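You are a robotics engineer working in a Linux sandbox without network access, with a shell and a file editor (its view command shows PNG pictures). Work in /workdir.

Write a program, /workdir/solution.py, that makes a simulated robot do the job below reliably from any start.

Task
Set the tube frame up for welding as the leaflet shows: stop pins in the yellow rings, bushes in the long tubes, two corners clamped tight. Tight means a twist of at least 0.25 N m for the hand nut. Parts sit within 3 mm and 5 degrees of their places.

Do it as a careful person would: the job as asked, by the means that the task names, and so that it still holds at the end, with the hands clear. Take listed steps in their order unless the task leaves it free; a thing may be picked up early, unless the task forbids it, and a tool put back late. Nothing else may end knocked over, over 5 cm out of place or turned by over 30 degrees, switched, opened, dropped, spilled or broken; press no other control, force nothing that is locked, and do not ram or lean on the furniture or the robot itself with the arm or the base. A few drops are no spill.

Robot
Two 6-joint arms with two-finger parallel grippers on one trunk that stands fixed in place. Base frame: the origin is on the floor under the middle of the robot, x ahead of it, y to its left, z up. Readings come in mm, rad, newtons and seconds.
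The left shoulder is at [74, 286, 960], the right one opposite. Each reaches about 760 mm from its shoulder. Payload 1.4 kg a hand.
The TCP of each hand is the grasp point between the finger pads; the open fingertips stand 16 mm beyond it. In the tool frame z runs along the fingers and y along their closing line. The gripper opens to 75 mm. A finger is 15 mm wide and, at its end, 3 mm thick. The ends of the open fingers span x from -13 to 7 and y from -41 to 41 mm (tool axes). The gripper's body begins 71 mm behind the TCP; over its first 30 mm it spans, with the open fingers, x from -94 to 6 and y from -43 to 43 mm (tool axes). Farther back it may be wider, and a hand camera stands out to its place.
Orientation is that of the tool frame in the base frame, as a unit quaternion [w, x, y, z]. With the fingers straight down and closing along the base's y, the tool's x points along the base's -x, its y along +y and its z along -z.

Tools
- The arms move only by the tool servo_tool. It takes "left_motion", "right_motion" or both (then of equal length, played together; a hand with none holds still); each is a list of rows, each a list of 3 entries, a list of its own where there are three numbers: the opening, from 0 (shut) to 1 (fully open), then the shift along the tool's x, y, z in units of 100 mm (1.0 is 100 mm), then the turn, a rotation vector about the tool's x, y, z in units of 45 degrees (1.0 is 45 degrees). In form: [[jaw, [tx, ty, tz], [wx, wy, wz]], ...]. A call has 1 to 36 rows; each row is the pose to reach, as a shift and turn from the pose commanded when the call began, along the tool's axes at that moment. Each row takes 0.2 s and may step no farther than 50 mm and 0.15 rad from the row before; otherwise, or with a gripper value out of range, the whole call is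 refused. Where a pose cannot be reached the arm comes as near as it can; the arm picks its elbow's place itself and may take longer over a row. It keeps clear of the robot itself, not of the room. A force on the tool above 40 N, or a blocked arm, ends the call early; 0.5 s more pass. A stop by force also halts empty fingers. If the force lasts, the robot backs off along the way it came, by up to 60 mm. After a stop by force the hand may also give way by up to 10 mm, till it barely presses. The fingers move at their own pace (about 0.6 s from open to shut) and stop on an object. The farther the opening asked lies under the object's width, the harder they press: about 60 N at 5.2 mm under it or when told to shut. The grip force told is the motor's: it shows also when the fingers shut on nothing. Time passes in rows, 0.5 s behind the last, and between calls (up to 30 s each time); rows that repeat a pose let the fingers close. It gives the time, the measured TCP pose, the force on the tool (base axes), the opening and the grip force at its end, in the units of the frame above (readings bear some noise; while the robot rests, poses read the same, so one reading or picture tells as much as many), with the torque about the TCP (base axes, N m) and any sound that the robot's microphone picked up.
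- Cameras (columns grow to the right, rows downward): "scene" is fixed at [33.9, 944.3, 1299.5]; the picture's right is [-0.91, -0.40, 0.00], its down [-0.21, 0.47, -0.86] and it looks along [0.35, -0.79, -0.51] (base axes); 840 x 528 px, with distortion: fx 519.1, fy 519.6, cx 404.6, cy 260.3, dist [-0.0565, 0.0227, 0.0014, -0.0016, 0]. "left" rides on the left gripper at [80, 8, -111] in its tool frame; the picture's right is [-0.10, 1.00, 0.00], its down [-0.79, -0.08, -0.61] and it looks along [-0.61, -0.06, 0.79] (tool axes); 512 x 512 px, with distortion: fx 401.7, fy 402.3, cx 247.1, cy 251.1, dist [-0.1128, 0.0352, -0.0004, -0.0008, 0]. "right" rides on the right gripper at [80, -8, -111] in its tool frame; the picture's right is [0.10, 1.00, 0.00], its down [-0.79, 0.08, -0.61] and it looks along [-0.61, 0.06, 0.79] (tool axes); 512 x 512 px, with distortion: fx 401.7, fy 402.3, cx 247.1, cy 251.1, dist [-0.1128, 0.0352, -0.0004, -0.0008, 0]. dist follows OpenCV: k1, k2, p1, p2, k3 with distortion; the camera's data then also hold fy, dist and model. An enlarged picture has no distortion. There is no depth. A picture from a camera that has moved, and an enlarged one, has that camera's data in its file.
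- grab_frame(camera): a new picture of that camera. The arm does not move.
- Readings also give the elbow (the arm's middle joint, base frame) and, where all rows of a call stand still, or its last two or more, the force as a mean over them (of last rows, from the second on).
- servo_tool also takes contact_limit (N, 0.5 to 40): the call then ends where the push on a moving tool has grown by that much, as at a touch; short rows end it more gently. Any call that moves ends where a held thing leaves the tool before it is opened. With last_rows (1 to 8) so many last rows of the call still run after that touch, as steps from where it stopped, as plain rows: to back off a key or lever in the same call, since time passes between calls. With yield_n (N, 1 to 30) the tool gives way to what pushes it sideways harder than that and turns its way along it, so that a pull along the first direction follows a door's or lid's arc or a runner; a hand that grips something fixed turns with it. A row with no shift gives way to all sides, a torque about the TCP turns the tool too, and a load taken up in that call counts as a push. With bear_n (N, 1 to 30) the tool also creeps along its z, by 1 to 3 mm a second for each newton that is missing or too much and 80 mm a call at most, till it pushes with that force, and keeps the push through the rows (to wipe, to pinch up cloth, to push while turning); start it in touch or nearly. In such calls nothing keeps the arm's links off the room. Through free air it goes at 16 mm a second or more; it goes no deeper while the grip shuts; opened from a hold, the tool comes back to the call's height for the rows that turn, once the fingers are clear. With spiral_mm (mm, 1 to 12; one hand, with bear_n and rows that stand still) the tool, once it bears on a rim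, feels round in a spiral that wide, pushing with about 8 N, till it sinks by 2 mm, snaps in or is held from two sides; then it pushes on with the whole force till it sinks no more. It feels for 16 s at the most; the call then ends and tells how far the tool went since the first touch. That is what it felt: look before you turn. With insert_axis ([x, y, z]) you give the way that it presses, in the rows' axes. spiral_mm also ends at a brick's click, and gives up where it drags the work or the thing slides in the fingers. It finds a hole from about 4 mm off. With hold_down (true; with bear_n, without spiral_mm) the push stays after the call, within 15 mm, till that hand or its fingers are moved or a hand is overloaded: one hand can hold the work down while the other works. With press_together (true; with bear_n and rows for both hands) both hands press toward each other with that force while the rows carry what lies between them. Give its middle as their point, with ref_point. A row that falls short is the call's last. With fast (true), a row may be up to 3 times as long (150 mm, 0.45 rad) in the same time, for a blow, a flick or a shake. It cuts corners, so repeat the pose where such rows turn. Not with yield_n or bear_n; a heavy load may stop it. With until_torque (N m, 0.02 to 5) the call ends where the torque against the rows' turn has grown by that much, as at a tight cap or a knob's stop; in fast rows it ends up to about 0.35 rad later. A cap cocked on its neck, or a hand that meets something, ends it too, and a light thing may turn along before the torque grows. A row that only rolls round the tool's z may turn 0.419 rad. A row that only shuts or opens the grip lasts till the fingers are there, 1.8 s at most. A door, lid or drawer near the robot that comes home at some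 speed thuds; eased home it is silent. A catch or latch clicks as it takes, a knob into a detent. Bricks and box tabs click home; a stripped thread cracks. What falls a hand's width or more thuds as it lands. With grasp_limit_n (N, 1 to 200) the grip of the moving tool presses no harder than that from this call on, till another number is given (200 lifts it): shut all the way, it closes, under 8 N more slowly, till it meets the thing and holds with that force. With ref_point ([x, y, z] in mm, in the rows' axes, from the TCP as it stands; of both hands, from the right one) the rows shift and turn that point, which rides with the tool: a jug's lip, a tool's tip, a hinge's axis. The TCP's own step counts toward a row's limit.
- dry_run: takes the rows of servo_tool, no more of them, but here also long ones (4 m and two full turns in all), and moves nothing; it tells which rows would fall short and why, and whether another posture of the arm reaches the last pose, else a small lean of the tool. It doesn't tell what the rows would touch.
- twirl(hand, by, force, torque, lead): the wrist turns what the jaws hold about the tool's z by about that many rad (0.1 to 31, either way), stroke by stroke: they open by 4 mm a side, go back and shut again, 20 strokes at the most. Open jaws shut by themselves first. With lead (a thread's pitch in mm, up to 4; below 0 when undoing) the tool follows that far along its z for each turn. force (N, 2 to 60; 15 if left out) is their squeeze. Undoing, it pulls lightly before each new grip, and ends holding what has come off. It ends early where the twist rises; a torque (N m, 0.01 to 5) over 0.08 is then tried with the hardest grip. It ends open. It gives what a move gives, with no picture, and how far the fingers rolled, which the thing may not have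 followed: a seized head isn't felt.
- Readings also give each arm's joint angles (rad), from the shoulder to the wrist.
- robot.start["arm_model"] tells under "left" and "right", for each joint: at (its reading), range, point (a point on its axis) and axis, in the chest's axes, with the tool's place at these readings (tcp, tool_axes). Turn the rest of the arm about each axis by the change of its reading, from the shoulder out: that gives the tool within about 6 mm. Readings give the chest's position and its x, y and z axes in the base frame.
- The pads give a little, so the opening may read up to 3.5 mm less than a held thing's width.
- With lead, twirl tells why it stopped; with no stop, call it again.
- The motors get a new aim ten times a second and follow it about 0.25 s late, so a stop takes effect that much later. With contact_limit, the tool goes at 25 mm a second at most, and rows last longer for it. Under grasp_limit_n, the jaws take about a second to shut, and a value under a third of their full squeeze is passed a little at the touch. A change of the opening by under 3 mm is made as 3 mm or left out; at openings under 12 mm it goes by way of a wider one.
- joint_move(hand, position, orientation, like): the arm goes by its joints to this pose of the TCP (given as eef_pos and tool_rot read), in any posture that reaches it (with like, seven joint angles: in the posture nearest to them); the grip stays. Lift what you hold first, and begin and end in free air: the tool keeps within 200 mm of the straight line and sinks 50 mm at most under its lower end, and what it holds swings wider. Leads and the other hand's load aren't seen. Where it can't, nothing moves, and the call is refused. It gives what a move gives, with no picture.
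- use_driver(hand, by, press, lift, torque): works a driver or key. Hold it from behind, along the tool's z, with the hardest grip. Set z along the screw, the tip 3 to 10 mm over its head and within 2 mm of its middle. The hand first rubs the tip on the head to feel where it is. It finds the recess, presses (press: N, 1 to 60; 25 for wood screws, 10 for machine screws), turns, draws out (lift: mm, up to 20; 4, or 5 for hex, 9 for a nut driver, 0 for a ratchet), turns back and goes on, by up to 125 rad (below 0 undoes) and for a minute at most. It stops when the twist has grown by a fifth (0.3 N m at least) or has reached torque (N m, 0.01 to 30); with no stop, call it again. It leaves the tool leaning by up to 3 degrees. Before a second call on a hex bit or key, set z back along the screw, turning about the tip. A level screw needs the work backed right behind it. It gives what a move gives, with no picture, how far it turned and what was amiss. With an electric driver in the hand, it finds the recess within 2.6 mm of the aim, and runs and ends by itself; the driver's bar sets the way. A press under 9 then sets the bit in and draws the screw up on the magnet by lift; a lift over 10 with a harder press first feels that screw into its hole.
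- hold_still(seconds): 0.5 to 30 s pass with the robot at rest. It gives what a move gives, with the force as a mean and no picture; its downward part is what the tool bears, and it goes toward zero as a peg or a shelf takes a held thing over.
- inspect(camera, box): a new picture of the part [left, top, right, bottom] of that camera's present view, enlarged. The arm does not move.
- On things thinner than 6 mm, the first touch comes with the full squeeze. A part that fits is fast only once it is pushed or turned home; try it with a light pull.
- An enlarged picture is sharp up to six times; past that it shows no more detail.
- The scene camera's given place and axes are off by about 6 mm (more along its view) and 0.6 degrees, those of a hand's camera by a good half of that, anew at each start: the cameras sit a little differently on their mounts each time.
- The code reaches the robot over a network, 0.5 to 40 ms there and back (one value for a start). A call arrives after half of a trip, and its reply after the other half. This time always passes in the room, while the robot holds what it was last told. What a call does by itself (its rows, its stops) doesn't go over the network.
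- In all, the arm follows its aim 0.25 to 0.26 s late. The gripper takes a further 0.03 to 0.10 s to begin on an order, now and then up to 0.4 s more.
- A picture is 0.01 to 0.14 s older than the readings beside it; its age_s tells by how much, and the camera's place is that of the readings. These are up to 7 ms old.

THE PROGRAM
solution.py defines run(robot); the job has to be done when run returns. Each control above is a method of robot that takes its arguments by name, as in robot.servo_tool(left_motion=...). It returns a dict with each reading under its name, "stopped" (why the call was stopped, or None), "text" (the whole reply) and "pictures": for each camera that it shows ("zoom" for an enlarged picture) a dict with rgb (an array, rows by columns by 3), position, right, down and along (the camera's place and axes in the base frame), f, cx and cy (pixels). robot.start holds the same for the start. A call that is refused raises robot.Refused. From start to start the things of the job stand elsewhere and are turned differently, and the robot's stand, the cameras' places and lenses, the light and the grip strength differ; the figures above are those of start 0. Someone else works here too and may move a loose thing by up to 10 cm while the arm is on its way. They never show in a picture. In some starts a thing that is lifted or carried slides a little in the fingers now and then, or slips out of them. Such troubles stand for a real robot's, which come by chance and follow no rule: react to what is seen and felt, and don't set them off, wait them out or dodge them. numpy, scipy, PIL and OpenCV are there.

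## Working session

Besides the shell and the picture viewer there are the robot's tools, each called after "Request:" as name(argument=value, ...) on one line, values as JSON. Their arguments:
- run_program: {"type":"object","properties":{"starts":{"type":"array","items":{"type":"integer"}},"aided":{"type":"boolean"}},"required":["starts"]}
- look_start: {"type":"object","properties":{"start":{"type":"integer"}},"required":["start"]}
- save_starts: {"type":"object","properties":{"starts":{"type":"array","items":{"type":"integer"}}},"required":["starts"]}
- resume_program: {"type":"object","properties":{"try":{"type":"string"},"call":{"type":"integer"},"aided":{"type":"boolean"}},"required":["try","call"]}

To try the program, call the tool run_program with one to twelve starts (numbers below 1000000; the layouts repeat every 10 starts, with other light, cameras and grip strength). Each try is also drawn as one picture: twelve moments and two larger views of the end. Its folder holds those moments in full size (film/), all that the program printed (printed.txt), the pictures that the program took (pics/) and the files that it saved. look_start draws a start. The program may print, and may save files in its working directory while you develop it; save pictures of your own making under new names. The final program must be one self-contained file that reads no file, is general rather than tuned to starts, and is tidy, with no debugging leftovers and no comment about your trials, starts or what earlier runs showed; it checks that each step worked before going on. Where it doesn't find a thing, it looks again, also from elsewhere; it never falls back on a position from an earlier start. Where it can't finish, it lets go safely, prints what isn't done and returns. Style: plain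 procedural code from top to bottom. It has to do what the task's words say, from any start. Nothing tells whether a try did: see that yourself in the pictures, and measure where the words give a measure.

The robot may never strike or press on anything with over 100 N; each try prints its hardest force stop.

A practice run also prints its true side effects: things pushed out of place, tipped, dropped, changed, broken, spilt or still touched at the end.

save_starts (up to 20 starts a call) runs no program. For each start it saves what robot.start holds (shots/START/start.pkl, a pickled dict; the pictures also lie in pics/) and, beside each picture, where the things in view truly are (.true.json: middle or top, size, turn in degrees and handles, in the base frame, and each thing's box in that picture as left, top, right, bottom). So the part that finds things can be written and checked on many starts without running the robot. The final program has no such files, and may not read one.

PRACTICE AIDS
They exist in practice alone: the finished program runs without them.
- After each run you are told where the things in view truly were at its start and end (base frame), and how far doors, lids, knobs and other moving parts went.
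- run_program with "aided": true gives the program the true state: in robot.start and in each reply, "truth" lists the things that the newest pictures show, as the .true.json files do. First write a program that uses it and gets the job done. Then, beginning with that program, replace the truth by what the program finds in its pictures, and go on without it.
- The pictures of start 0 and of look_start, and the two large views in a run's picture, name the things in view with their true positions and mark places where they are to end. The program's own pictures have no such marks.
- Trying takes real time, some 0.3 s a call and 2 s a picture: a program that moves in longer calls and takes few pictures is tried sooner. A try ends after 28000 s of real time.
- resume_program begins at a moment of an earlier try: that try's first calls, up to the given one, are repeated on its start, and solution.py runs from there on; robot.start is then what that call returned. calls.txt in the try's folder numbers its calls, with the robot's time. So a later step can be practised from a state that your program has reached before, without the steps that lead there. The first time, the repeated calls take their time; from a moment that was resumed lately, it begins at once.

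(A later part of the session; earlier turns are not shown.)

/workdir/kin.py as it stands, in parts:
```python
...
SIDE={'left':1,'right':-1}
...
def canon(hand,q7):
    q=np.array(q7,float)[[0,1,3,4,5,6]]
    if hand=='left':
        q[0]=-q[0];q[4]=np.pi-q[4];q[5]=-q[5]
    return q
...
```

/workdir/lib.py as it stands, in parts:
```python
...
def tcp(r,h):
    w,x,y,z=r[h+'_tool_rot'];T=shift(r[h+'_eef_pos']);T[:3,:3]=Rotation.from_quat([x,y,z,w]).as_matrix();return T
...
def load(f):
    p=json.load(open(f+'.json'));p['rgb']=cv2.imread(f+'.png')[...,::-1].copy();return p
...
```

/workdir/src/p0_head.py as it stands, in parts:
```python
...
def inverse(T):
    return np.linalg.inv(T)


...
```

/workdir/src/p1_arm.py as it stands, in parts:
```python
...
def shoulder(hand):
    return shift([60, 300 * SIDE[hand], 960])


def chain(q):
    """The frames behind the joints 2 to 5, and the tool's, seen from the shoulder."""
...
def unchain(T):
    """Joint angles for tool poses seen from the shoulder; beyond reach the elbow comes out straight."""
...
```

```bash
cd /workdir; cat > t13.py <<'E'
from lib import *
from kin import canon
C,D=pickle.load(open('runs/006_start3/fit.pkl','rb'));E=[]
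for s in range(10):
  for d in pickle.load(open(f'runs/006_start{s}/fit.pkl','rb'))[1]:
    h=d['h'];r=d['r'];qj=canon(h,r[h+'_joint angles']);T=inverse(shoulder(h))@tcp(r,h);E.append(np.r_[s,SIDE[h],(unchain(T)-qj)/DEG,T[:3,3]-chain(qj)[-1][:3,3]])
E=np.array(E)
for sd in(1,-1):
    e=E[E[:,1]==sd];print(e[:,2:].mean(0).round(3),e[:,2:].std(0).round(3))
    print([e[e[:,0]==s,8:].mean(0) for s in range(4)])
print([k for k in D[0]['r']]);print(D[0]['r']['text']);print([d['r']['right_joint angles'] for d in D if d['h']=='left'][:4],[d['r']['right_eef_pos'] for d in D if d['h']=='left'][:4])
E
python t13.py
```

```text
[ 0.   -0.01  0.   -0.01  0.01 -0.01 -0.   -0.03  0.03] [0.04 0.07 0.12 0.1  0.06 0.06 0.24 0.28 0.28]
[array([-0.09, -0.06,  0.03]), array([-0.09, -0.01, -0.03]), array([ 0.15, -0.06,  0.14]), array([ 0.  , -0.  , -0.03])]
[ 0.01  0.    0.01 -0.01  0.   -0.   -0.04  0.03 -0.05] [0.04 0.07 0.13 0.1  0.06 0.06 0.28 0.27 0.34]
[array([-0.05, -0.03, -0.01]), array([-0.01, -0.05, -0.01]), array([-0.12,  0.05, -0.08]), array([-0.01,  0.07,  0.  ])]
['stopped', 'text', 't', 'left_eef_pos', 'left_tool_rot', 'left_wrist_force', 'left_ft_torque', 'left_width', 'left_grasp_force', 'left_joint angles', 'left_elbow', 'right_eef_pos', 'right_tool_rot', 'right_wrist_force', 'right_ft_torque', 'right_width', 'right_grasp_force', 'right_joint angles', 'right_elbow', "left joints allow a turn about the tool's z of", 'chest position', 'chest axes', 'pictures']
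t: 40.3
left_eef_pos: [399.5, 118.0, 895.4]
left_tool_rot: [0.042, -0.627, 0.774, -0.071]
left_wrist_force: [0.3, 0.4, 0.9]
left_ft_torque: [0.0, 0.07, -0.03]
left_width: 75.0
left_grasp_force: 0.0
left_joint angles: [0.38, 0.298, 0.0, 1.84, 0.841, 1.574, 1.742]
left_elbow: [151.0, 264.0, 1212.1]
right_eef_pos: [305.5, -388.9, 997.1]
right_tool_rot: [0.0, 0.177, 0.984, 0.0]
right_wrist_force: [1.3, -0.8, 0.9]
right_ft_torque: [0.0, -0.03, -0.07]
right_width: 75.0
right_grasp_force: 0.1
right_joint angles: [-0.349, 0.127, 0.0, 1.623, 1.393, 1.571, 0.007]
right_elbow: [110.0, -318.0, 1222.0]
left joints allow a turn about the tool's z of: [4.014, -0.175]
chest position: [0.1, 0.1, 959.8]
chest axes: [[1.0, 0.0, 0.0], [0.0, 1.0, 0.0], [0.0, 0.0, 1.0]]
[[-0.349, 0.127, 0.0, 1.623, 1.393, 1.571, 0.007], [-0.349, 0.127, 0.0, 1.623, 1.393, 1.571, 0.007], [-0.349, 0.127, 0.0, 1.623, 1.393, 1.571, 0.007], [-0.349, 0.126, 0.0, 1.623, 1.393, 1.571, 0.007]] [[305.5, -388.9, 997.1], [305.4, -388.8, 997.1], [305.4, -388.7, 997.1], [305.4, -388.7, 997.1]]
```

```bash
cd /workdir; ls; ls src; wc -l src/*; cat src/p0_head.py src/p1_arm.py
```

```text
exp_head.py
fit3.py
kin.py
lib.py
mont.py
old
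pics
runs
shots
solution.py
src
start0
t10.py
t11.py
t12.py
t13.py
t3.py
t4.py
t5.py
t6.py
t7.py
t8.py
t9.py
vis0.py
p0_head.py
p1_arm.py
p2_shapes.py
p3_see.py
p4_fit.py
p5_search.py
   63 src/p0_head.py
   93 src/p1_arm.py
   79 src/p2_shapes.py
  202 src/p3_see.py
  120 src/p4_fit.py
  137 src/p5_search.py
  694 total
"""Set a tube frame up for welding on a hole plate, with two soft arms and their hand cameras.

Lengths are in mm, angles in rad unless they are named degrees, poses are 4 x 4 matrices.
The world frame lies in the middle of the plate's top, x away from the robot, y along the plate.
"""
import itertools

import cv2
import numpy as np
from scipy.optimize import least_squares
from scipy.spatial.transform import Rotation

DEG = np.pi / 180
X, Y, Z = np.eye(3)
STATE = {}


# ---------------------------------------------------------------- poses

def turn(vector):
    vector = np.asarray(vector, float)
    T = np.tile(np.eye(4), vector.shape[:-1] + (1, 1))
    T[..., :3, :3] = Rotation.from_rotvec(vector.reshape(-1, 3)).as_matrix().reshape(vector.shape + (3,))
    return T


def spin(axis, angle):
    return turn(np.multiply.outer(angle, axis))


def shift(vector):
    vector = np.asarray(vector, float)
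    T = np.tile(np.eye(4), vector.shape[:-1] + (1, 1))
    T[..., :3, 3] = vector
    return T


def inverse(T):
    return np.linalg.inv(T)


def carry(T, points):
    return np.asarray(points, float) @ np.swapaxes(T[..., :3, :3], -1, -2) + T[..., None, :3, 3]


def pose_of(step):
    return shift(step[..., :3]) @ turn(step[..., 3:])


def step_of(T):
    rotation = Rotation.from_matrix(T[..., :3, :3].reshape(-1, 3, 3)).as_rotvec()
    return np.concatenate([T[..., :3, 3], rotation.reshape(T.shape[:-2] + (3,))], -1)


def length(vectors):
    return np.linalg.norm(vectors, axis=-1)


def downward(place, yaw, lean=0.0):
    """Tool pose with the fingers down, leaning towards the direction yaw, the camera behind them."""
    return shift(place) @ spin(Z, yaw) @ spin(Y, np.pi - lean)


# ---------------------------------------------------------------- the arm's model

SIDE = {'left': 1, 'right': -1}
LOWEST = np.array([-2.58, -1.535, 0.26, -1.535, 0.035, -2.059])
HIGHEST = np.array([2.58, 2.059, 3.054, 1.535, 3.106, 2.059])
UPPER_ARM, FOREARM, ELBOW_CRANK = 264.0, np.hypot(245, 60), np.arctan2(60, 245)
FRICTION_LAG = np.array([0.25, 0.75, 0.55, 0.25, 0.35, 0.33]) * DEG
MOUNT = {'left': pose_of(np.array([80, 8, -111, -0.4962, -0.5473, 1.6018])),
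         'right': pose_of(np.array([80, -8, -111, -0.5333, -0.4835, 1.4155]))}
# Rows: joint offsets, sag per N m, play along the drive, play under weight, camera mount, shoulder.
ERROR_MEAN = np.array([[0, .8, 0, 1.4, 0, 0], [0, .05, -.02, .44, .11, 0], [-.18, -.05, -.02, -.02, -.05, -.02],
                       [0, 0, 0, .1, .16, 0], [0, 0, 0, 0, 0, 0], [0, 0, 0, 0, -.9, 0]]) * DEG
ERROR_SPREAD = np.array([[.01, .8, .8, 3, 1.5, 4], [0, .05, .05, .25, .2, 0], [.08, .06, .05, .05, .05, .05],
                         [0, 0, 0, .15, .15, 0], [2.2 / DEG, 2.2 / DEG, 4.5 / DEG, .3, .3, .3], [30 / DEG] * 3 + [.3, .35, 8]]) * DEG


def shoulder(hand):
    return shift([60, 300 * SIDE[hand], 960])


def chain(q):
    """The frames behind the joints 2 to 5, and the tool's, seen from the shoulder."""
    upper = spin(Z, q[..., 0]) @ shift([20, 0, 0]) @ spin(Y, q[..., 1])
    fore = upper @ shift([0, 0, UPPER_ARM]) @ spin(Y, q[..., 2] - np.pi / 2)
    pitch = fore @ shift([245, 0, 60]) @ spin(Y, q[..., 3] - np.pi / 2)
    wrist = pitch @ shift([0, 0, -74]) @ spin(X, np.pi / 2 - q[..., 4])
    return upper, fore, pitch, wrist, wrist @ spin(Z, -q[..., 5]) @ spin(Y, np.pi) @ shift([44, 0, 166.3])


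def unchain(T):
    """Joint angles for tool poses seen from the shoulder; beyond reach the elbow comes out straight."""
    x, y, z = T[..., :3, 0], T[..., :3, 1], T[..., :3, 2]
    wrist = T[..., :3, 3] - 44 * x - 166.3 * z
    q1 = np.arctan2(wrist[..., 1], wrist[..., 0])
    c, s = np.cos(q1), np.sin(q1)
    pitch = np.arctan2(z[..., 0] * c + z[..., 1] * s, -z[..., 2])
    q5 = np.arccos(np.clip(z[..., 1] * c - z[..., 0] * s, -1, 1))
    axis = np.stack([np.cos(pitch) * c, np.cos(pitch) * s, np.sin(pitch)], -1)
    q6 = np.arctan2((y * axis).sum(-1), -(x * axis).sum(-1))
    out, up = length(wrist[..., :2]) - 20 - 74 * np.sin(pitch), wrist[..., 2] + 74 * np.cos(pitch)
    bend = np.arccos(np.clip((out ** 2 + up ** 2 - UPPER_ARM ** 2 - FOREARM ** 2) / (2 * UPPER_ARM * FOREARM), -1, 1))
    q2 = np.arctan2(out, up) - np.arctan2(FOREARM * np.sin(bend), UPPER_ARM + FOREARM * np.cos(bend))
    q3 = bend + ELBOW_CRANK
    return np.stack([q1, q2, q3, np.pi - pitch - q2 - q3, q5, q6], -1)


def weight_torques(q):
    """What the arm's own weight puts on each joint, less its usual value, in N m."""
    frames = chain(q)
    a, b, c, d, _ = (T[..., :3, 3] for T in frames)
    masses = [(1, (a + b) / 2, 1.0), (2, b, 0.5), (2, (b + c) / 2, 0.7), (3, c, 0.4), (4, d, 0.4),
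              (4, d + 70 * frames[4][..., :3, 2], 0.7)]
    torques = np.zeros(q.shape) - [0, 10, 4.7, 0, 0, 0]
    for joint, T in enumerate(frames[:4], 1):
        axis = T[..., :3, 1] if joint < 4 else -T[..., :3, 0]
        for link, middle, kg in masses:
            if link >= joint:
                torques[..., joint] += (np.cross(middle - T[..., :3, 3], -9.81e-3 * kg * Z) * axis).sum(-1)
    return torques


def joint_errors(errors, torques, drive):
    return errors[0] + errors[1] * torques + errors[2] * drive + errors[3] * np.tanh(torques / 0.1)


def arm_base(hand, errors):
    return STATE['floor'] @ shoulder(hand) @ pose_of(errors[5])


def true_tool(hand, q, drive=0.0):
    """Where the tool truly is when the motors read q; drive is the way each motor last pushed."""
    errors = STATE[hand]['errors']
    return arm_base(hand, errors) @ chain(q + joint_errors(errors, weight_torques(q), drive))[-1]


def joints_for(hand, T, drive=0.0):
    errors = STATE[hand]['errors']
    q = unchain(inverse(arm_base(hand, errors)) @ T)
    return q - joint_errors(errors, weight_torques(q - errors[0]), drive)


def reachable(hand, T, margin=0.07):
    errors = STATE[hand]['errors']
    q = unchain(inverse(arm_base(hand, errors)) @ T)
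    bent = q[..., 2] > ELBOW_CRANK + margin + 0.04
    q = q - errors[0]
    return bent & (q > LOWEST + margin).all(-1) & (q < HIGHEST - margin).all(-1)


def mount(hand):
    return MOUNT[hand] @ pose_of(STATE[hand]['errors'][4])
```

```bash
cd /workdir; cat src/p2_shapes.py src/p3_see.py
```

```text
# ---------------------------------------------------------------- shapes

TABLE = -36.0
GRID = np.array([(x, y, 0) for x in range(-100, 101, 50) for y in range(-150, 151, 50)], float)
RINGED = np.array([(abs(x), abs(y)) in ((50, 150), (100, 100)) for x, y, _ in GRID])
STUDS = np.array([(50, -100, 0), (-50, 100, 0)], float)
STUD_TOP = 60.0
BRIGHT = np.ones(3) / 3


def circle(radius, z, count=32):
    angle = np.arange(count) * 2 * np.pi / count
    return np.stack([radius * np.cos(angle), radius * np.sin(angle), np.full(count, float(z))], 1)


def lathe(*profile):
    return np.vstack([circle(radius, z) for radius, z in profile])


def box(xs, ys, zs):
    return np.array(list(itertools.product(xs, ys, zs)), float)


def tube_shape(half, holed):
    """A mitred square tube along x, its long side towards +y. Faces run anticlockwise seen from outside."""
    top = np.array([(half, 12.5, 12.5), (-half, 12.5, 12.5), (25 - half, -12.5, 12.5), (half - 25, -12.5, 12.5)])
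    bottom = top * [1, 1, -1]
    faces = [(top, Z), (np.array([top[1], top[0], bottom[0], bottom[1]]), Y),
             (np.array([top[3], top[2], bottom[2], bottom[3]]), -Y)]
    faces += [(circle(8, 12.5)[::-1], Z)] * holed
    return dict(solids=[np.vstack([top, bottom])], faces=faces, tint=None, hue=None, period=360,
                rests=[(0, 12.5), (90, 12.5), (-90, 12.5)])


def nut_solids():
    lobe = lathe((8, -3), (8, 13), (7, 14)) + [13, 0, 0]
    return [lathe((11, -15), (11, -3)), lathe((18.3, -3), (18.3, 13), (12, 15))] + list(
        carry(spin(Z, np.arange(6) * np.pi / 3), lobe))


def leaflet_shape():
    edge, rise = box((0,), (-211, 211), (0,)), np.array([150, 0, 260])
    strips = [np.vstack([edge + rise * k / 20, edge + rise * (k + 1) / 20]) for k in range(20)]
    return dict(solids=strips, seen=[np.vstack([edge, edge + rise])], faces=[], tint=BRIGHT, period=360, rests=[(0, 6)])


# solids are convex; tint weighs the colours so that the part stands out from its surroundings; faces are brighter
# than what borders them when they look up; rests are (roll in degrees, height of the origin); period is the turn,
# in degrees, after which the upright part looks the same; shank is the length that sinks into a hole.
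SHAPES = {
    'pin': dict(solids=[lathe((6.4, -20.5), (7.85, -18), (7.85, -1.5)), lathe((12, -1.5), (12, 16.5), (9.5, 20.5))],
                faces=[], tint=-np.array([.15, .25, .6]), hue=None, period=0, shank=19,
                rests=[(0, 20.5), (90, 12), (180, 20.5)]),
    'bush': dict(solids=[lathe((6.4, -19), (7.85, -16.5), (7.85, 4)), lathe((12, 4), (12, 18), (11, 19))],
                 faces=[(circle(4, 19)[::-1], Z)], tint=np.array([.5, .5, -1]), hue=43, period=0, shank=23,
                 rests=[(0, 19), (79, 11), (180, 19)]),
    'washer': dict(solids=[lathe((13, -4.5), (13, 4.5))], tint=None, hue=None, period=0, rests=[(0, 4.5)],
                   faces=[(circle(13, 4.05), Z), (circle(5.2, 4.5)[::-1], Z)]),
    'bar': dict(solids=[box((-50, 50), (-11, 11), (-7, 7))], faces=[(circle(5.6, 7)[::-1], Z)],
                tint=np.array([1., -1, 0]), hue=22, period=180, rests=[(0, 7), (90, 11)]),
    'nut': dict(solids=nut_solids(), faces=[], tint=np.array([1., -1, 0]), hue=2, period=60,
                rests=[(0, 15), (180, 15)]),
    'long tube': tube_shape(137, True),
    'short tube': tube_shape(87, False),
    'rack': dict(solids=[box((-117, 117), (-45, 45), (-15, 15))], extras=[box((-137, 137), (-13, 13), (-5,))],
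                 faces=[], tint=np.array([-1., 0, 1]), hue=213, period=180, rests=[(0, 15)]),
    'leaflet': leaflet_shape(),
}

# A finger's cross-sections from its tip: tool z, its back edge's x, its thickness. Its front edge lies at x = 7.
FINGER = np.array([(16, -5, 3), (9, -13, 3.5), (1, -20, 5), (-12, -30, 6.5), (-31, -45, 13), (-43, -58, 19),
                   (-52, -75, 23), (-56, -95, 24), (-70, -95, 26)], float)


def finger_solids(width):
    slices = [box((back, 7), (width / 2, width / 2 + thick), (z,)) for z, back, thick in FINGER]
    return [np.vstack(pair) * [1, side, 1] for side in (1, -1) for pair in zip(slices, slices[1:])]


# ---------------------------------------------------------------- pictures

def make_view(hand, picture, q, drive, width):
    """A picture without distortion, with the camera's pose and the mask of what the hand itself hides."""
    rgb = picture['rgb'].astype(np.float32)
    K = np.array([[picture['f'], 0, picture['cx']], [0, picture.get('fy', picture['f']), picture['cy']], [0, 0, 1]])
    free = np.ones(rgb.shape[:2], np.uint8)
    if 'dist' in picture:
        wider = K + [[0, 0, 24], [0, 0, 24], [0, 0, 0]]
        maps = cv2.initUndistortRectifyMap(K, np.array(picture['dist']), None, wider, (560, 560), cv2.CV_32FC1)
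        rgb = cv2.remap(rgb, *maps, cv2.INTER_CUBIC, borderMode=cv2.BORDER_REPLICATE)
        free, K = cv2.remap(free, *maps, cv2.INTER_NEAREST), wider
    view = dict(hand=hand, rgb=cv2.GaussianBlur(rgb, (0, 0), 0.7), K=K, q=q, drive=drive, width=width, frame=free)
    place_view(view)
    return view


def place_view(view):
    hand = view['hand']
    view['camera'] = true_tool(hand, view['q'], view['drive']) @ mount(hand)
    hidden = 1 - view['frame']
    for solid in finger_solids(view['width']) + [box((-95, 8), (-65, 65), (-80, -68))]:
        corners = pixels(view, solid, mount(hand))
        cv2.fillConvexPoly(hidden, cv2.convexHull(np.round(corners).astype(np.int32)), 1)
    grow = 2 * round(view['K'][0, 0] / 130) + 1
    view['free'] = 1 - cv2.dilate(hidden, np.ones((grow, grow), np.uint8), borderValue=1)


def pixels(view, points, camera=None):
    camera = view['camera'] if camera is None else camera
    seen = (points - camera[:3, 3]) @ camera[:3, :3] @ view['K'].T
    return seen[..., :2] / np.maximum(seen[..., 2:], 5)


def on_plane(view, uv, z, camera=None):
    camera = view['camera'] if camera is None else camera
    rays = np.c_[uv, np.ones(len(uv))] @ inverse(view['K']).T @ camera[:3, :3].T
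    return camera[:3, 3] + rays * (z - camera[2, 3]) / np.minimum(rays[:, 2:], -1e-3)


def sample(image, uv, mode=cv2.INTER_LINEAR):
    flat = np.clip(uv, -9, 9999).astype(np.float32).reshape(-1, uv.shape[-2], 2)
    return cv2.remap(image, flat, None, mode).reshape(uv.shape[:-1] + image.shape[2:])


def visible(view, uv):
    return sample(view['free'], uv, cv2.INTER_NEAREST) > 0


def steepest(profiles, offsets, liking=1.0):
    """Where each profile falls most steeply, between its samples, and how steeply."""
    fall = -np.gradient(profiles, offsets, axis=-1)
    best = (fall * liking)[..., 1:-1].argmax(-1)[..., None] + 1
    before, peak, after = (np.take_along_axis(fall, best + k, -1)[..., 0] for k in (-1, 0, 1))
    between = np.clip(0.5 * (after - before) / np.maximum(2 * peak - before - after, 1e-6), -0.5, 0.5)
    return offsets[best[..., 0]] + between * (offsets[1] - offsets[0]), peak


# ---------------------------------------------------------------- the plate, and the arms' errors from it

def dark_spots(view):
    """Middles of round dark spots, and whether yellow surrounds each."""
    rgb = view['rgb']
    grey = rgb @ BRIGHT
    ground = cv2.morphologyEx(grey, cv2.MORPH_CLOSE, np.ones((51, 51), np.uint8))
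    yellow = rgb[..., :2].min(2) - rgb[..., 2] > 0.35 * rgb.max(2) + 10
    spots = []
    for border in cv2.findContours(((grey < 0.6 * ground) & ~yellow).astype(np.uint8), cv2.RETR_LIST,
                                   cv2.CHAIN_APPROX_NONE)[0]:
        area = cv2.contourArea(border)
        if not 50 < area < 4000 or not view['free'][border[:, 0, 1], border[:, 0, 0]].all():
            continue
        (u, v), (wide, high), angle = cv2.fitEllipse(border)
        if abs(area / (np.pi * wide * high / 4) - 1) < 0.08 and min(wide, high) > 0.25 * max(wide, high):
            around = cv2.ellipse2Poly((int(u), int(v)), (int(wide * .7), int(high * .7)), int(angle), 0, 360, 20)
            around = around.clip(0, len(grey) - 1)
            if not yellow[int(v), int(u)]:
                spots.append((u, v, yellow[around[:, 1], around[:, 0]].mean() > 0.5))
    spots = np.array(spots).reshape(-1, 3)
    return spots[:, :2], spots[:, 2] > 0


def camera_from(view, uv, points, camera, spread):
    """The camera pose that shows the points at uv, and the weight of that finding, about the tool's point."""
    tool = camera @ inverse(mount(view['hand']))
    scale = spread * np.array([1, 1, 1, 0.004, 0.004, 0.004])

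    def moved(step):
        return tool @ pose_of(step * scale) @ mount(view['hand'])

    found = least_squares(lambda step: np.r_[(pixels(view, points, moved(step)) - uv).ravel() / 0.25, step],
                          np.zeros(6), loss='soft_l1', f_scale=2)
    return moved(found.x), inverse(found.jac.T @ found.jac) * np.outer(scale, scale)


def match_holes(view):
    """The camera's pose from the plate's holes and rings when the arm's errors are still unknown."""
    uv, ringed = dark_spots(view)
    if ringed.sum() < 2 or len(uv) < 10:
        return None
    spots = on_plane(view, uv, 0)
    steps = (spots[:, None] - spots).reshape(-1, 3)
    steps = steps[abs(length(steps) - 50) < 9]
    if len(steps) < 10:
        return None
    yaw = np.angle(np.exp(4j * np.arctan2(steps[:, 1], steps[:, 0])).sum()) / 4
    camera = spin(Z, -yaw) @ view['camera']
    camera[2, 3] *= 50 / np.median(length(steps))

    def misses(spots):
        return length(spots[..., None, :] - GRID) + 50 * (ringed[:, None] != RINGED)

    spots = on_plane(view, uv, 0, camera)
    slides = (GRID[RINGED] - spots[ringed, None]).reshape(-1, 3)
    scores = np.maximum(0, 1 - (misses(spots + slides[:, None]).min(2) / 15) ** 2) @ (1 + 2 * ringed)
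    camera = shift(slides[np.argmax(scores - length(slides) / 30)]) @ camera
    for tolerance in (14, 8, 4, 2):
        miss = misses(on_plane(view, uv, 0, camera))
        good = miss.min(1) < tolerance
        if good.sum() < 9:
            return None
        camera = camera_from(view, uv[good], GRID[miss.argmin(1)[good]], camera, 30)[0]
    return camera if (good & ringed).sum() >= 2 else None


def measure_holes(view, camera, reach):
    """The exact middles in the picture of the holes and rings that show whole, and which they are."""
    offsets = np.arange(-reach, reach + 0.01, 0.2)
    rim = circle(1, 0)
    radii = np.where(RINGED, 15.5, 8.0)[:, None, None, None] + offsets[:, None]
    uv = pixels(view, GRID[:, None, None] + rim[:, None] * radii, camera)
    colours = sample(view['rgb'], uv, cv2.INTER_CUBIC)
    found, slope = steepest(np.where(RINGED[:, None, None], colours @ [.5, .5, -1], -colours @ BRIGHT), offsets)
    usable = visible(view, uv).all(2) & (slope > 3)
    basis = np.c_[rim[:, :2], np.ones(len(rim))]
    holes, middles = [], []
    for hole in np.flatnonzero(usable.mean(1) > 0.75):
        weight = usable[hole] * 1.0
        for _ in range(6):
            fit = np.linalg.lstsq(basis * weight[:, None], found[hole] * weight, rcond=None)[0]
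            miss = found[hole] - basis @ fit
            weight = usable[hole] / np.sqrt(1 + (miss / 0.2) ** 2)
        if (usable[hole] & (abs(miss) < 0.4)).mean() > 0.75 and abs(fit[2]) < 0.5:
            holes.append(hole)
            middles.append(GRID[hole] + [fit[0], fit[1], 0])
    return pixels(view, np.reshape(middles, (-1, 3)), camera), GRID[holes]


def sight_plate(view, camera):
    """Set the view's camera by the plate's holes and keep that as evidence on the arm's errors."""
    for reach in (3.5, 1.6):
        uv, holes = measure_holes(view, camera, reach)
        if len(holes) < 4:
            return False
        camera, doubt = camera_from(view, uv, holes, camera, 3)
    if np.median(length(pixels(view, holes, camera) - uv)) > 0.6:
        return False
    doubt = doubt + np.diag([0.3, 0.3, 0.2, 0.0012, 0.0012, 0.0012]) ** 2
    STATE[view['hand']]['sightings'].append((view['q'], view['drive'], camera, inverse(np.linalg.cholesky(doubt))))
    view['camera'] = camera
    return True


def calibrate(hand):
    arm = STATE[hand]
    q, drive, cameras, weights = (np.array(column) for column in zip(*arm['sightings']))
    torques = weight_torques(q)

    def misses(scaled):
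        errors = ERROR_MEAN + scaled.reshape(6, 6) * ERROR_SPREAD
        tools = arm_base(hand, errors) @ chain(q + joint_errors(errors, torques, drive))[-1]
        steps = step_of(inverse(tools) @ cameras @ inverse(MOUNT[hand] @ pose_of(errors[4])))
        return np.r_[(weights @ steps[..., None]).ravel(), scaled]

    start = (arm['errors'] - ERROR_MEAN) / np.maximum(ERROR_SPREAD, 1e-9)
    found = least_squares(misses, start.ravel(), loss='soft_l1', f_scale=2.5, ftol=1e-4)
    arm['errors'] = ERROR_MEAN + found.x.reshape(6, 6) * ERROR_SPREAD
    return np.median(abs(found.fun[:-36]))


def rough_plate(views):
    """The plate's middle from the yellow rings in the views, good to a few centimetres."""
    rings = [on_plane(view, uv[ringed], 0) for view in views for uv, ringed in [dark_spots(view)]]
    rings = np.vstack(rings)
    if len(rings) < 4:
        return None
    middles = (rings[:, None] - GRID[RINGED]).reshape(-1, 3)
    miss = length(rings[:, None] - GRID[RINGED] - middles[:, None, None]).min(2)
    return middles[np.maximum(0, 1 - (miss / 40) ** 2).sum(1).argmax()]


def learn_errors(hand, views):
    for view in sorted(views, key=lambda view: -dark_spots(view)[1].sum()):
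        place_view(view)
        camera = match_holes(view)
        if sight_plate(view, view['camera'] if camera is None else camera):
            calibrate(hand)
    for view in views:
        place_view(view)
    return len(STATE[hand]['sightings']) >= 5 and calibrate(hand) < 1.5
```

```bash
cd /workdir; cat src/p4_fit.py src/p5_search.py
```

```text
# ---------------------------------------------------------------- heights of the scene

CORNER, CELLS = np.array([-450.0, -800.0]), (1600, 950)


def part(kind, T, **more):
    return dict(kind=kind, T=T, placed=False, **more)


def solids_of(thing):
    return [carry(thing['T'], solid) for solid in SHAPES[thing['kind']]['solids']]


def raise_to(heights, solid):
    corners = np.round((solid[:, :2] - CORNER) * 16).astype(np.int32)
    cv2.fillConvexPoly(heights, cv2.convexHull(corners), float(solid[:, 2].max()), shift=4)


def height_map(things, without=()):
    """The height of whatever stands at each square millimetre."""
    solids = [box((-127.5, 127.5), (-177.5, 177.5), (0,))] + [circle(5, STUD_TOP) + stud for stud in STUDS]
    solids.append(carry(STATE['floor'], box((-200, 135), (-400, 400), (868,))))
    for thing in things:
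        if not any(thing is other for other in without):
            solids += solids_of(thing) + [carry(thing['T'], extra) for extra in SHAPES[thing['kind']].get('extras', [])]
    heights = np.full(CELLS, TABLE, np.float32)
    for solid in sorted(solids, key=lambda solid: solid[:, 2].max()):
        raise_to(heights, solid)
    return heights


def height_at(heights, points):
    cells = (points[..., :2] - CORNER + 0.5).astype(int)
    return heights[cells[..., 1].clip(0, CELLS[0] - 1), cells[..., 0].clip(0, CELLS[1] - 1)]


# ---------------------------------------------------------------- finding parts by their outlines

def spread_along(view, loop, spacing):
    """Points at even steps in the picture round a closed loop, and the way the loop runs at each."""
    loop = np.vstack([loop, loop[:1]])
    runs = np.diff(pixels(view, loop), axis=0)
    ends = np.r_[0, np.cumsum(length(runs) + 1e-6)]
    at = np.linspace(0, ends[-1], int(np.clip(ends[-1] / spacing, 10, 160)), endpoint=False) + 0.01
    points = np.stack([np.interp(at, ends, column) for column in loop.T], 1)
    runs = runs[np.searchsorted(ends, at).clip(1, len(runs)) - 1]
    return points, np.stack([runs[:, 1], -runs[:, 0]], 1) / (length(runs)[:, None] + 1e-9)


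def outline(view, kind, T, heights=None):
    """Points on the part's edges as the view shows them, their outward normals and the tint that falls there."""
    shape = SHAPES[kind]
    spacing = max(2.5, view['K'][0, 0] * 2.0 / length(T[:3, 3] - view['camera'][:3, 3]))
    found = []
    if shape['tint'] is not None:
        solids = [carry(T, solid) for solid in shape.get('seen', shape['solids'])]
        flats = [pixels(view, solid).astype(np.float32) for solid in solids]
        orders = [cv2.convexHull(flat, returnPoints=False)[:, 0] for flat in flats]
        for index, (solid, order) in enumerate(zip(solids, orders)):
            points, normals = spread_along(view, solid[order], spacing)
            beside, keep = pixels(view, points) + normals, np.ones(len(points), bool)
            for other in range(len(solids)):
                if other != index:
                    corners = flats[other][orders[other]]
                    runs, to = np.roll(corners, -1, 0) - corners, beside[:, None] - corners
                    keep &= (runs[:, 0] * to[..., 1] - runs[:, 1] * to[..., 0] < 0).any(1)
            found.append((points[keep], normals[keep], np.tile(shape['tint'], (keep.sum(), 1))))
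    for loop, normal in shape['faces']:
        if T[2, :3] @ normal > 0.6 and (view['camera'][:3, 3] - T[:3, 3]) @ T[:3, :3] @ normal > 0:
            points, normals = spread_along(view, carry(T, loop), spacing)
            found.append((points, -normals, np.tile(BRIGHT, (len(points), 1))))
    if not found:
        return np.zeros((0, 3)), np.zeros((0, 2)), np.zeros((0, 3)), 0.0
    points, normals, tints = (np.vstack(column) for column in zip(*found))
    keep = visible(view, pixels(view, points)) & ((points - view['camera'][:3, 3]) @ view['camera'][:3, 2] > 30)
    if heights is not None:
        towards = view['camera'][:3, 3] - points
        sight = points[:, None] + (towards / length(towards)[:, None])[:, None] * np.arange(2, 80, 3)[:, None]
        keep &= (sight[..., 2] > height_at(heights, sight) - 0.5).all(1)
    return points[keep], normals[keep], tints[keep], keep.mean()


def contrast(view, uv, normals, tints, gap):
    """How well the tint drops across the edge at each point: 1 for a clear drop."""
    inner, outer = sample(view['rgb'], uv - gap * normals), sample(view['rgb'], uv + gap * normals)
    return np.clip(((inner - outer) * tints).sum(-1) / (0.13 * (inner + outer) @ BRIGHT + 3), -0.5, 1)


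def match(view, kind, T, heights=None):
    """The share of the outline that lies on sharp edges in the view, and the share of it that the view can show."""
    points, normals, tints, shown = outline(view, kind, T, heights)
    if len(points) < 8:
        return 0.0, 0.0
    uv, gap = pixels(view, points), 1.3 * (view['K'][0, 0] / 400) ** 0.5
    return float(np.mean(contrast(view, uv, normals, tints, gap))), shown


def refine(view, kind, T, frame, spread, heights=None, reaches=(5, 3, 2, 2)):
    """Fit the outline to the edges. spread gives the doubt of T along and about the axes of frame."""
    spread, step, zoom = np.array(spread, float), np.zeros(6), (view['K'][0, 0] / 400) ** 0.7
    start = inverse(frame) @ T
    for reach in reaches:
        points, normals, tints, _ = outline(view, kind, T, heights)
        if len(points) < 8:
            break
        uv, offsets = pixels(view, points), np.linspace(-reach, reach, 21) * zoom
        colours = sample(view['rgb'], uv[:, None] + normals[:, None] * offsets[:, None], cv2.INTER_CUBIC)
        miss, slope = steepest((colours * tints[:, None]).sum(-1), offsets, 1 - 0.5 * (offsets / offsets[-1]) ** 2)
        trust = np.clip(slope * zoom / (0.05 * colours.mean((1, 2)) + 1), 0, 1) ** 2 * min(1, 30 / len(points)) / 0.1
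        nudged = carry(frame @ pose_of((step + 0.01 * np.eye(6)) * spread) @ start @ inverse(T), points)
        slopes = ((pixels(view, nudged) - uv) * normals).sum(-1).T / 0.01
        change = np.zeros(6)
        for scale in np.array([1, 0.5, 0.3, 0.2, 0.2]) * reach * zoom:
            weight = trust / (1 + ((miss - slopes @ change) / scale) ** 2) ** 2
            change = np.linalg.solve((slopes.T * weight) @ slopes + np.eye(6), slopes.T @ (weight * miss) - step)
        step = step + change
        T = frame @ pose_of(step * spread) @ start
    return T


def radius_of(kind):
    return length(np.vstack(SHAPES[kind]['solids'])[:, :2]).max()


def best_views(views, kind, T, heights, count=3):
    views = [view for view in views if length(view['camera'][:3, 3] - T[:3, 3]) < 700
             and abs(pixels(view, T[None, :3, 3]) - 280).max() < 400]
    worth = np.array([outline(view, kind, T, heights)[3] / length(view['camera'][:3, 3] - T[:3, 3]) ** 2
                      for view in views])
    return [views[index] for index in np.argsort(-worth)[:count] if worth[index] > 0.12 * worth.max()]


def slide(views, kind, T, offsets, step, heights):
    """The best of the poses that the offsets make of T, and how well it fits all the views."""
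    total, count = np.zeros(len(offsets)), 10.0
    for view in views:
        points, normals, tints, _ = outline(view, kind, T, heights)
        if len(points):
            every = slice(None, None, 1 + len(points) // 70)
            uv = pixels(view, points[every] + offsets[:, None])
            gap = max(1.5, 0.8 * step * view['K'][0, 0] / length(view['camera'][:3, 3] - T[:3, 3]))
            total += (contrast(view, uv, normals[every], tints[every], gap) * visible(view, uv)).sum(1)
            count += uv.shape[1]
    return total.max() / count, shift(offsets[total.argmax()]) @ T


def square(radius, step, first=X, second=Y):
    line = np.arange(-round(radius / step), round(radius / step) + 1) * step
    return (line[:, None, None] * first + line[:, None] * second).reshape(-1, 3)


def locate(views, kind, guesses, radius, heights):
    """The part's pose near one of the guesses, each a (bonus, pose), and its score of about 1 for a clear fit."""
    views = best_views(views, kind, guesses[0][1], heights)
    if not views:
        return 0.0, guesses[0][1]
    slid = sorted(((bonus, *slide(views, kind, T, square(radius, 2.5), 2.5, heights)) for bonus, T in guesses),
                  key=lambda found: -found[0] - found[1])
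    results = []
    for bonus, _, T in slid[:4]:
        round_part = SHAPES[kind]['period'] == 0 and abs(T[2, 2]) > 0.9
        spread = [2.5, 2.5, 0.7, 1e-4, 1e-4, 1e-4 if round_part else 3 / radius_of(kind)]
        fits = [refine(view, kind, T, shift(T[:3, 3]), spread, heights) for view in views]
        scores, shown = np.array([match(view, kind, fit, heights) for view, fit in zip(views, fits)]).T
        best = fits[np.argmax(scores * np.minimum(shown, 0.7) - 0.03 * np.arange(len(fits)))]
        results.append((bonus + scores @ shown / (shown.sum() + 0.04), bonus, best))
    score, bonus, T = max(results, key=lambda found: found[0])
    return score - bonus, T


def ways_to_rest(kind, spot, yaw, support):
    """Guesses for a part seen at the spot; yaw is known for long parts only. Rare ways have a malus."""
    shape, guesses = SHAPES[kind], []
    rests = shape['rests'] + [(0, shape['rests'][0][1] - shape['shank'])] if 'shank' in shape and support > TABLE \
        else shape['rests']
    for roll, middle in rests:
        if radius_of(kind) > 40:
            yaws = yaw + np.add.outer([0, np.pi][:shape['period'] // 180], np.array([-4, 0, 4]) / radius_of(kind))
        else:
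            yaws = np.arange(0, max(shape['period'], 1) if roll % 180 == 0 else 360, 15) * DEG
        bonus = 0 if roll == 0 or ('shank' in shape and roll < 180) else -0.08
        guesses += [(bonus, shift([*spot[:2], support + middle]) @ spin(Z, angle) @ spin(X, roll * DEG))
                    for angle in yaws.ravel()]
    return guesses


def likeness(rgb, seen, kind):
    """How much each cell of a top view, 3 mm wide, looks like the part."""
    shape, grey = SHAPES[kind], rgb @ BRIGHT
    hue, colourful, _ = cv2.split(cv2.cvtColor(np.maximum(rgb, 1), cv2.COLOR_RGB2HSV))
    if shape['hue'] is not None:
        return np.exp(-(((hue - shape['hue'] + 180) % 360 - 180) / 14) ** 2) * np.clip(colourful * 5 - 1.5, 0, 1)
    kernel = cv2.getStructuringElement(cv2.MORPH_ELLIPSE, (17, 17))
    if kind == 'pin':
        ground = cv2.morphologyEx((grey * seen).astype(np.float32), cv2.MORPH_CLOSE, kernel)
        return np.clip((1 - grey / (ground + 1) - 0.1) / 0.3, 0, 1) * np.clip(4 - colourful * 7, 0, 1)
    ground = cv2.morphologyEx(np.where(seen, grey, 255).astype(np.float32), cv2.MORPH_OPEN, kernel)
    return np.clip((grey / (ground + 1) - 1.05) / 0.25, 0, 1) * np.clip(3 - colourful * 7, 0, 1)


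def likely_spots(views, kind, heights, near, within, count):
    """Places whose look from above resembles the part, the best first, as (spot, yaw, support)."""
    xs, ys = np.arange(-300, 390, 3.0), np.arange(-720, 720, 3.0)
    cells = np.stack(np.broadcast_arrays(xs, ys[:, None], 0.0), -1)
    size, long_part, peaks = int(radius_of(kind) / 3) + 6, radius_of(kind) > 40, []
    for support in (TABLE, 0.0):
        top = support + (24 if 'shank' in SHAPES[kind] else 2 * SHAPES[kind]['rests'][0][1])
        total, weight = np.zeros(cells.shape[:2]), 0.02
        for view in views:
            uv, ray = pixels(view, cells + top * Z), view['camera'][:3, 3] - cells - top * Z
            seen = visible(view, uv) & (length(ray) < 700)
            if seen.any():
                worth = seen * (300 / length(ray)) ** 3
                total, weight = total + worth * likeness(sample(view['rgb'], uv), seen, kind), weight + worth
        picture = (total / weight).astype(np.float32)
        yaws = np.arange(0, np.pi, 5 / radius_of(kind)) if long_part else np.zeros(1)
        answers = []
        for yaw in yaws:
            stencil = np.zeros((2 * size + 1,) * 2, np.float32)
            corners = carry(spin(Z, yaw), np.vstack(SHAPES[kind]['solids']))[:, :2] / 3 + size
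            cv2.fillConvexPoly(stencil, cv2.convexHull(np.round(corners).astype(np.int32)), 1)
            rim = cv2.dilate(stencil, np.ones((9, 9))) - cv2.dilate(stencil, np.ones((3, 3)))
            answers.append(cv2.filter2D(picture, -1, stencil / stencil.sum() - 0.7 * rim / rim.sum()))
        answer = np.max(answers, 0)
        level = (abs(height_at(heights, cells) - support) < 8).astype(np.uint8)
        answer *= cv2.dilate(level, np.ones((5, 5))) * (length(cells[..., :2] - near[:2]) < within)
        for row, column in np.argwhere((answer > 0.15) & (answer == cv2.dilate(answer, np.ones((11, 11))))):
            spot = cells[row, column]
            below = TABLE if support == TABLE else max(height_at(heights, spot + square(9, 9)).clip(max=0))
            peaks.append((answer[row, column], spot, yaws[np.argmax([a[row, column] for a in answers])], below))
    return [peak[1:] for peak in sorted(peaks, key=lambda peak: -peak[0])[:count]]


def discover(views, kind, wanted, things, near=np.zeros(3), within=np.inf):
    """Up to the wanted number of parts of this kind that are not among the things yet."""
    heights, candidates, found = height_map(things), [], []
    for spot, yaw, support in likely_spots(views, kind, heights, near, within, 2 * wanted + 6):
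        candidates.append(locate(views, kind, ways_to_rest(kind, spot, yaw, support), 15, heights))
    for score, T in sorted(candidates, key=lambda candidate: -candidate[0]):
        thing = part(kind, T, score=score)
        bottom, middle = np.vstack(solids_of(thing))[:, 2].min(), T[:3, 3]
        below = height_at(height_map(things + found), middle)
        if len(found) < wanted and score > 0.55 and bottom - 4 < below < bottom + 4 + SHAPES[kind].get('shank', 0):
            found.append(thing)
        if STATE.get('verbose'): print('   ', kind, round(score, 2), middle.round(), round(T[2, 2], 2), thing in found[-1:] if 0 else any(thing is f for f in found))  # DBG
    return found


def find_leaflet(views):
    T = shift([220, 0, TABLE + 6])
    views = best_views(views, 'leaflet', T, None, 6)
    for radius, step, yaws in ((130, 12, np.arange(-28, 29, 4)), (12, 3, np.arange(-3, 4))):
        score, T = max((slide(views, 'leaflet', T @ spin(Z, yaw * DEG), square(radius, step), step, None)
                        for yaw in yaws), key=lambda found: found[0])
    return [part('leaflet', T, score=score)] if score > 0.4 else []
```

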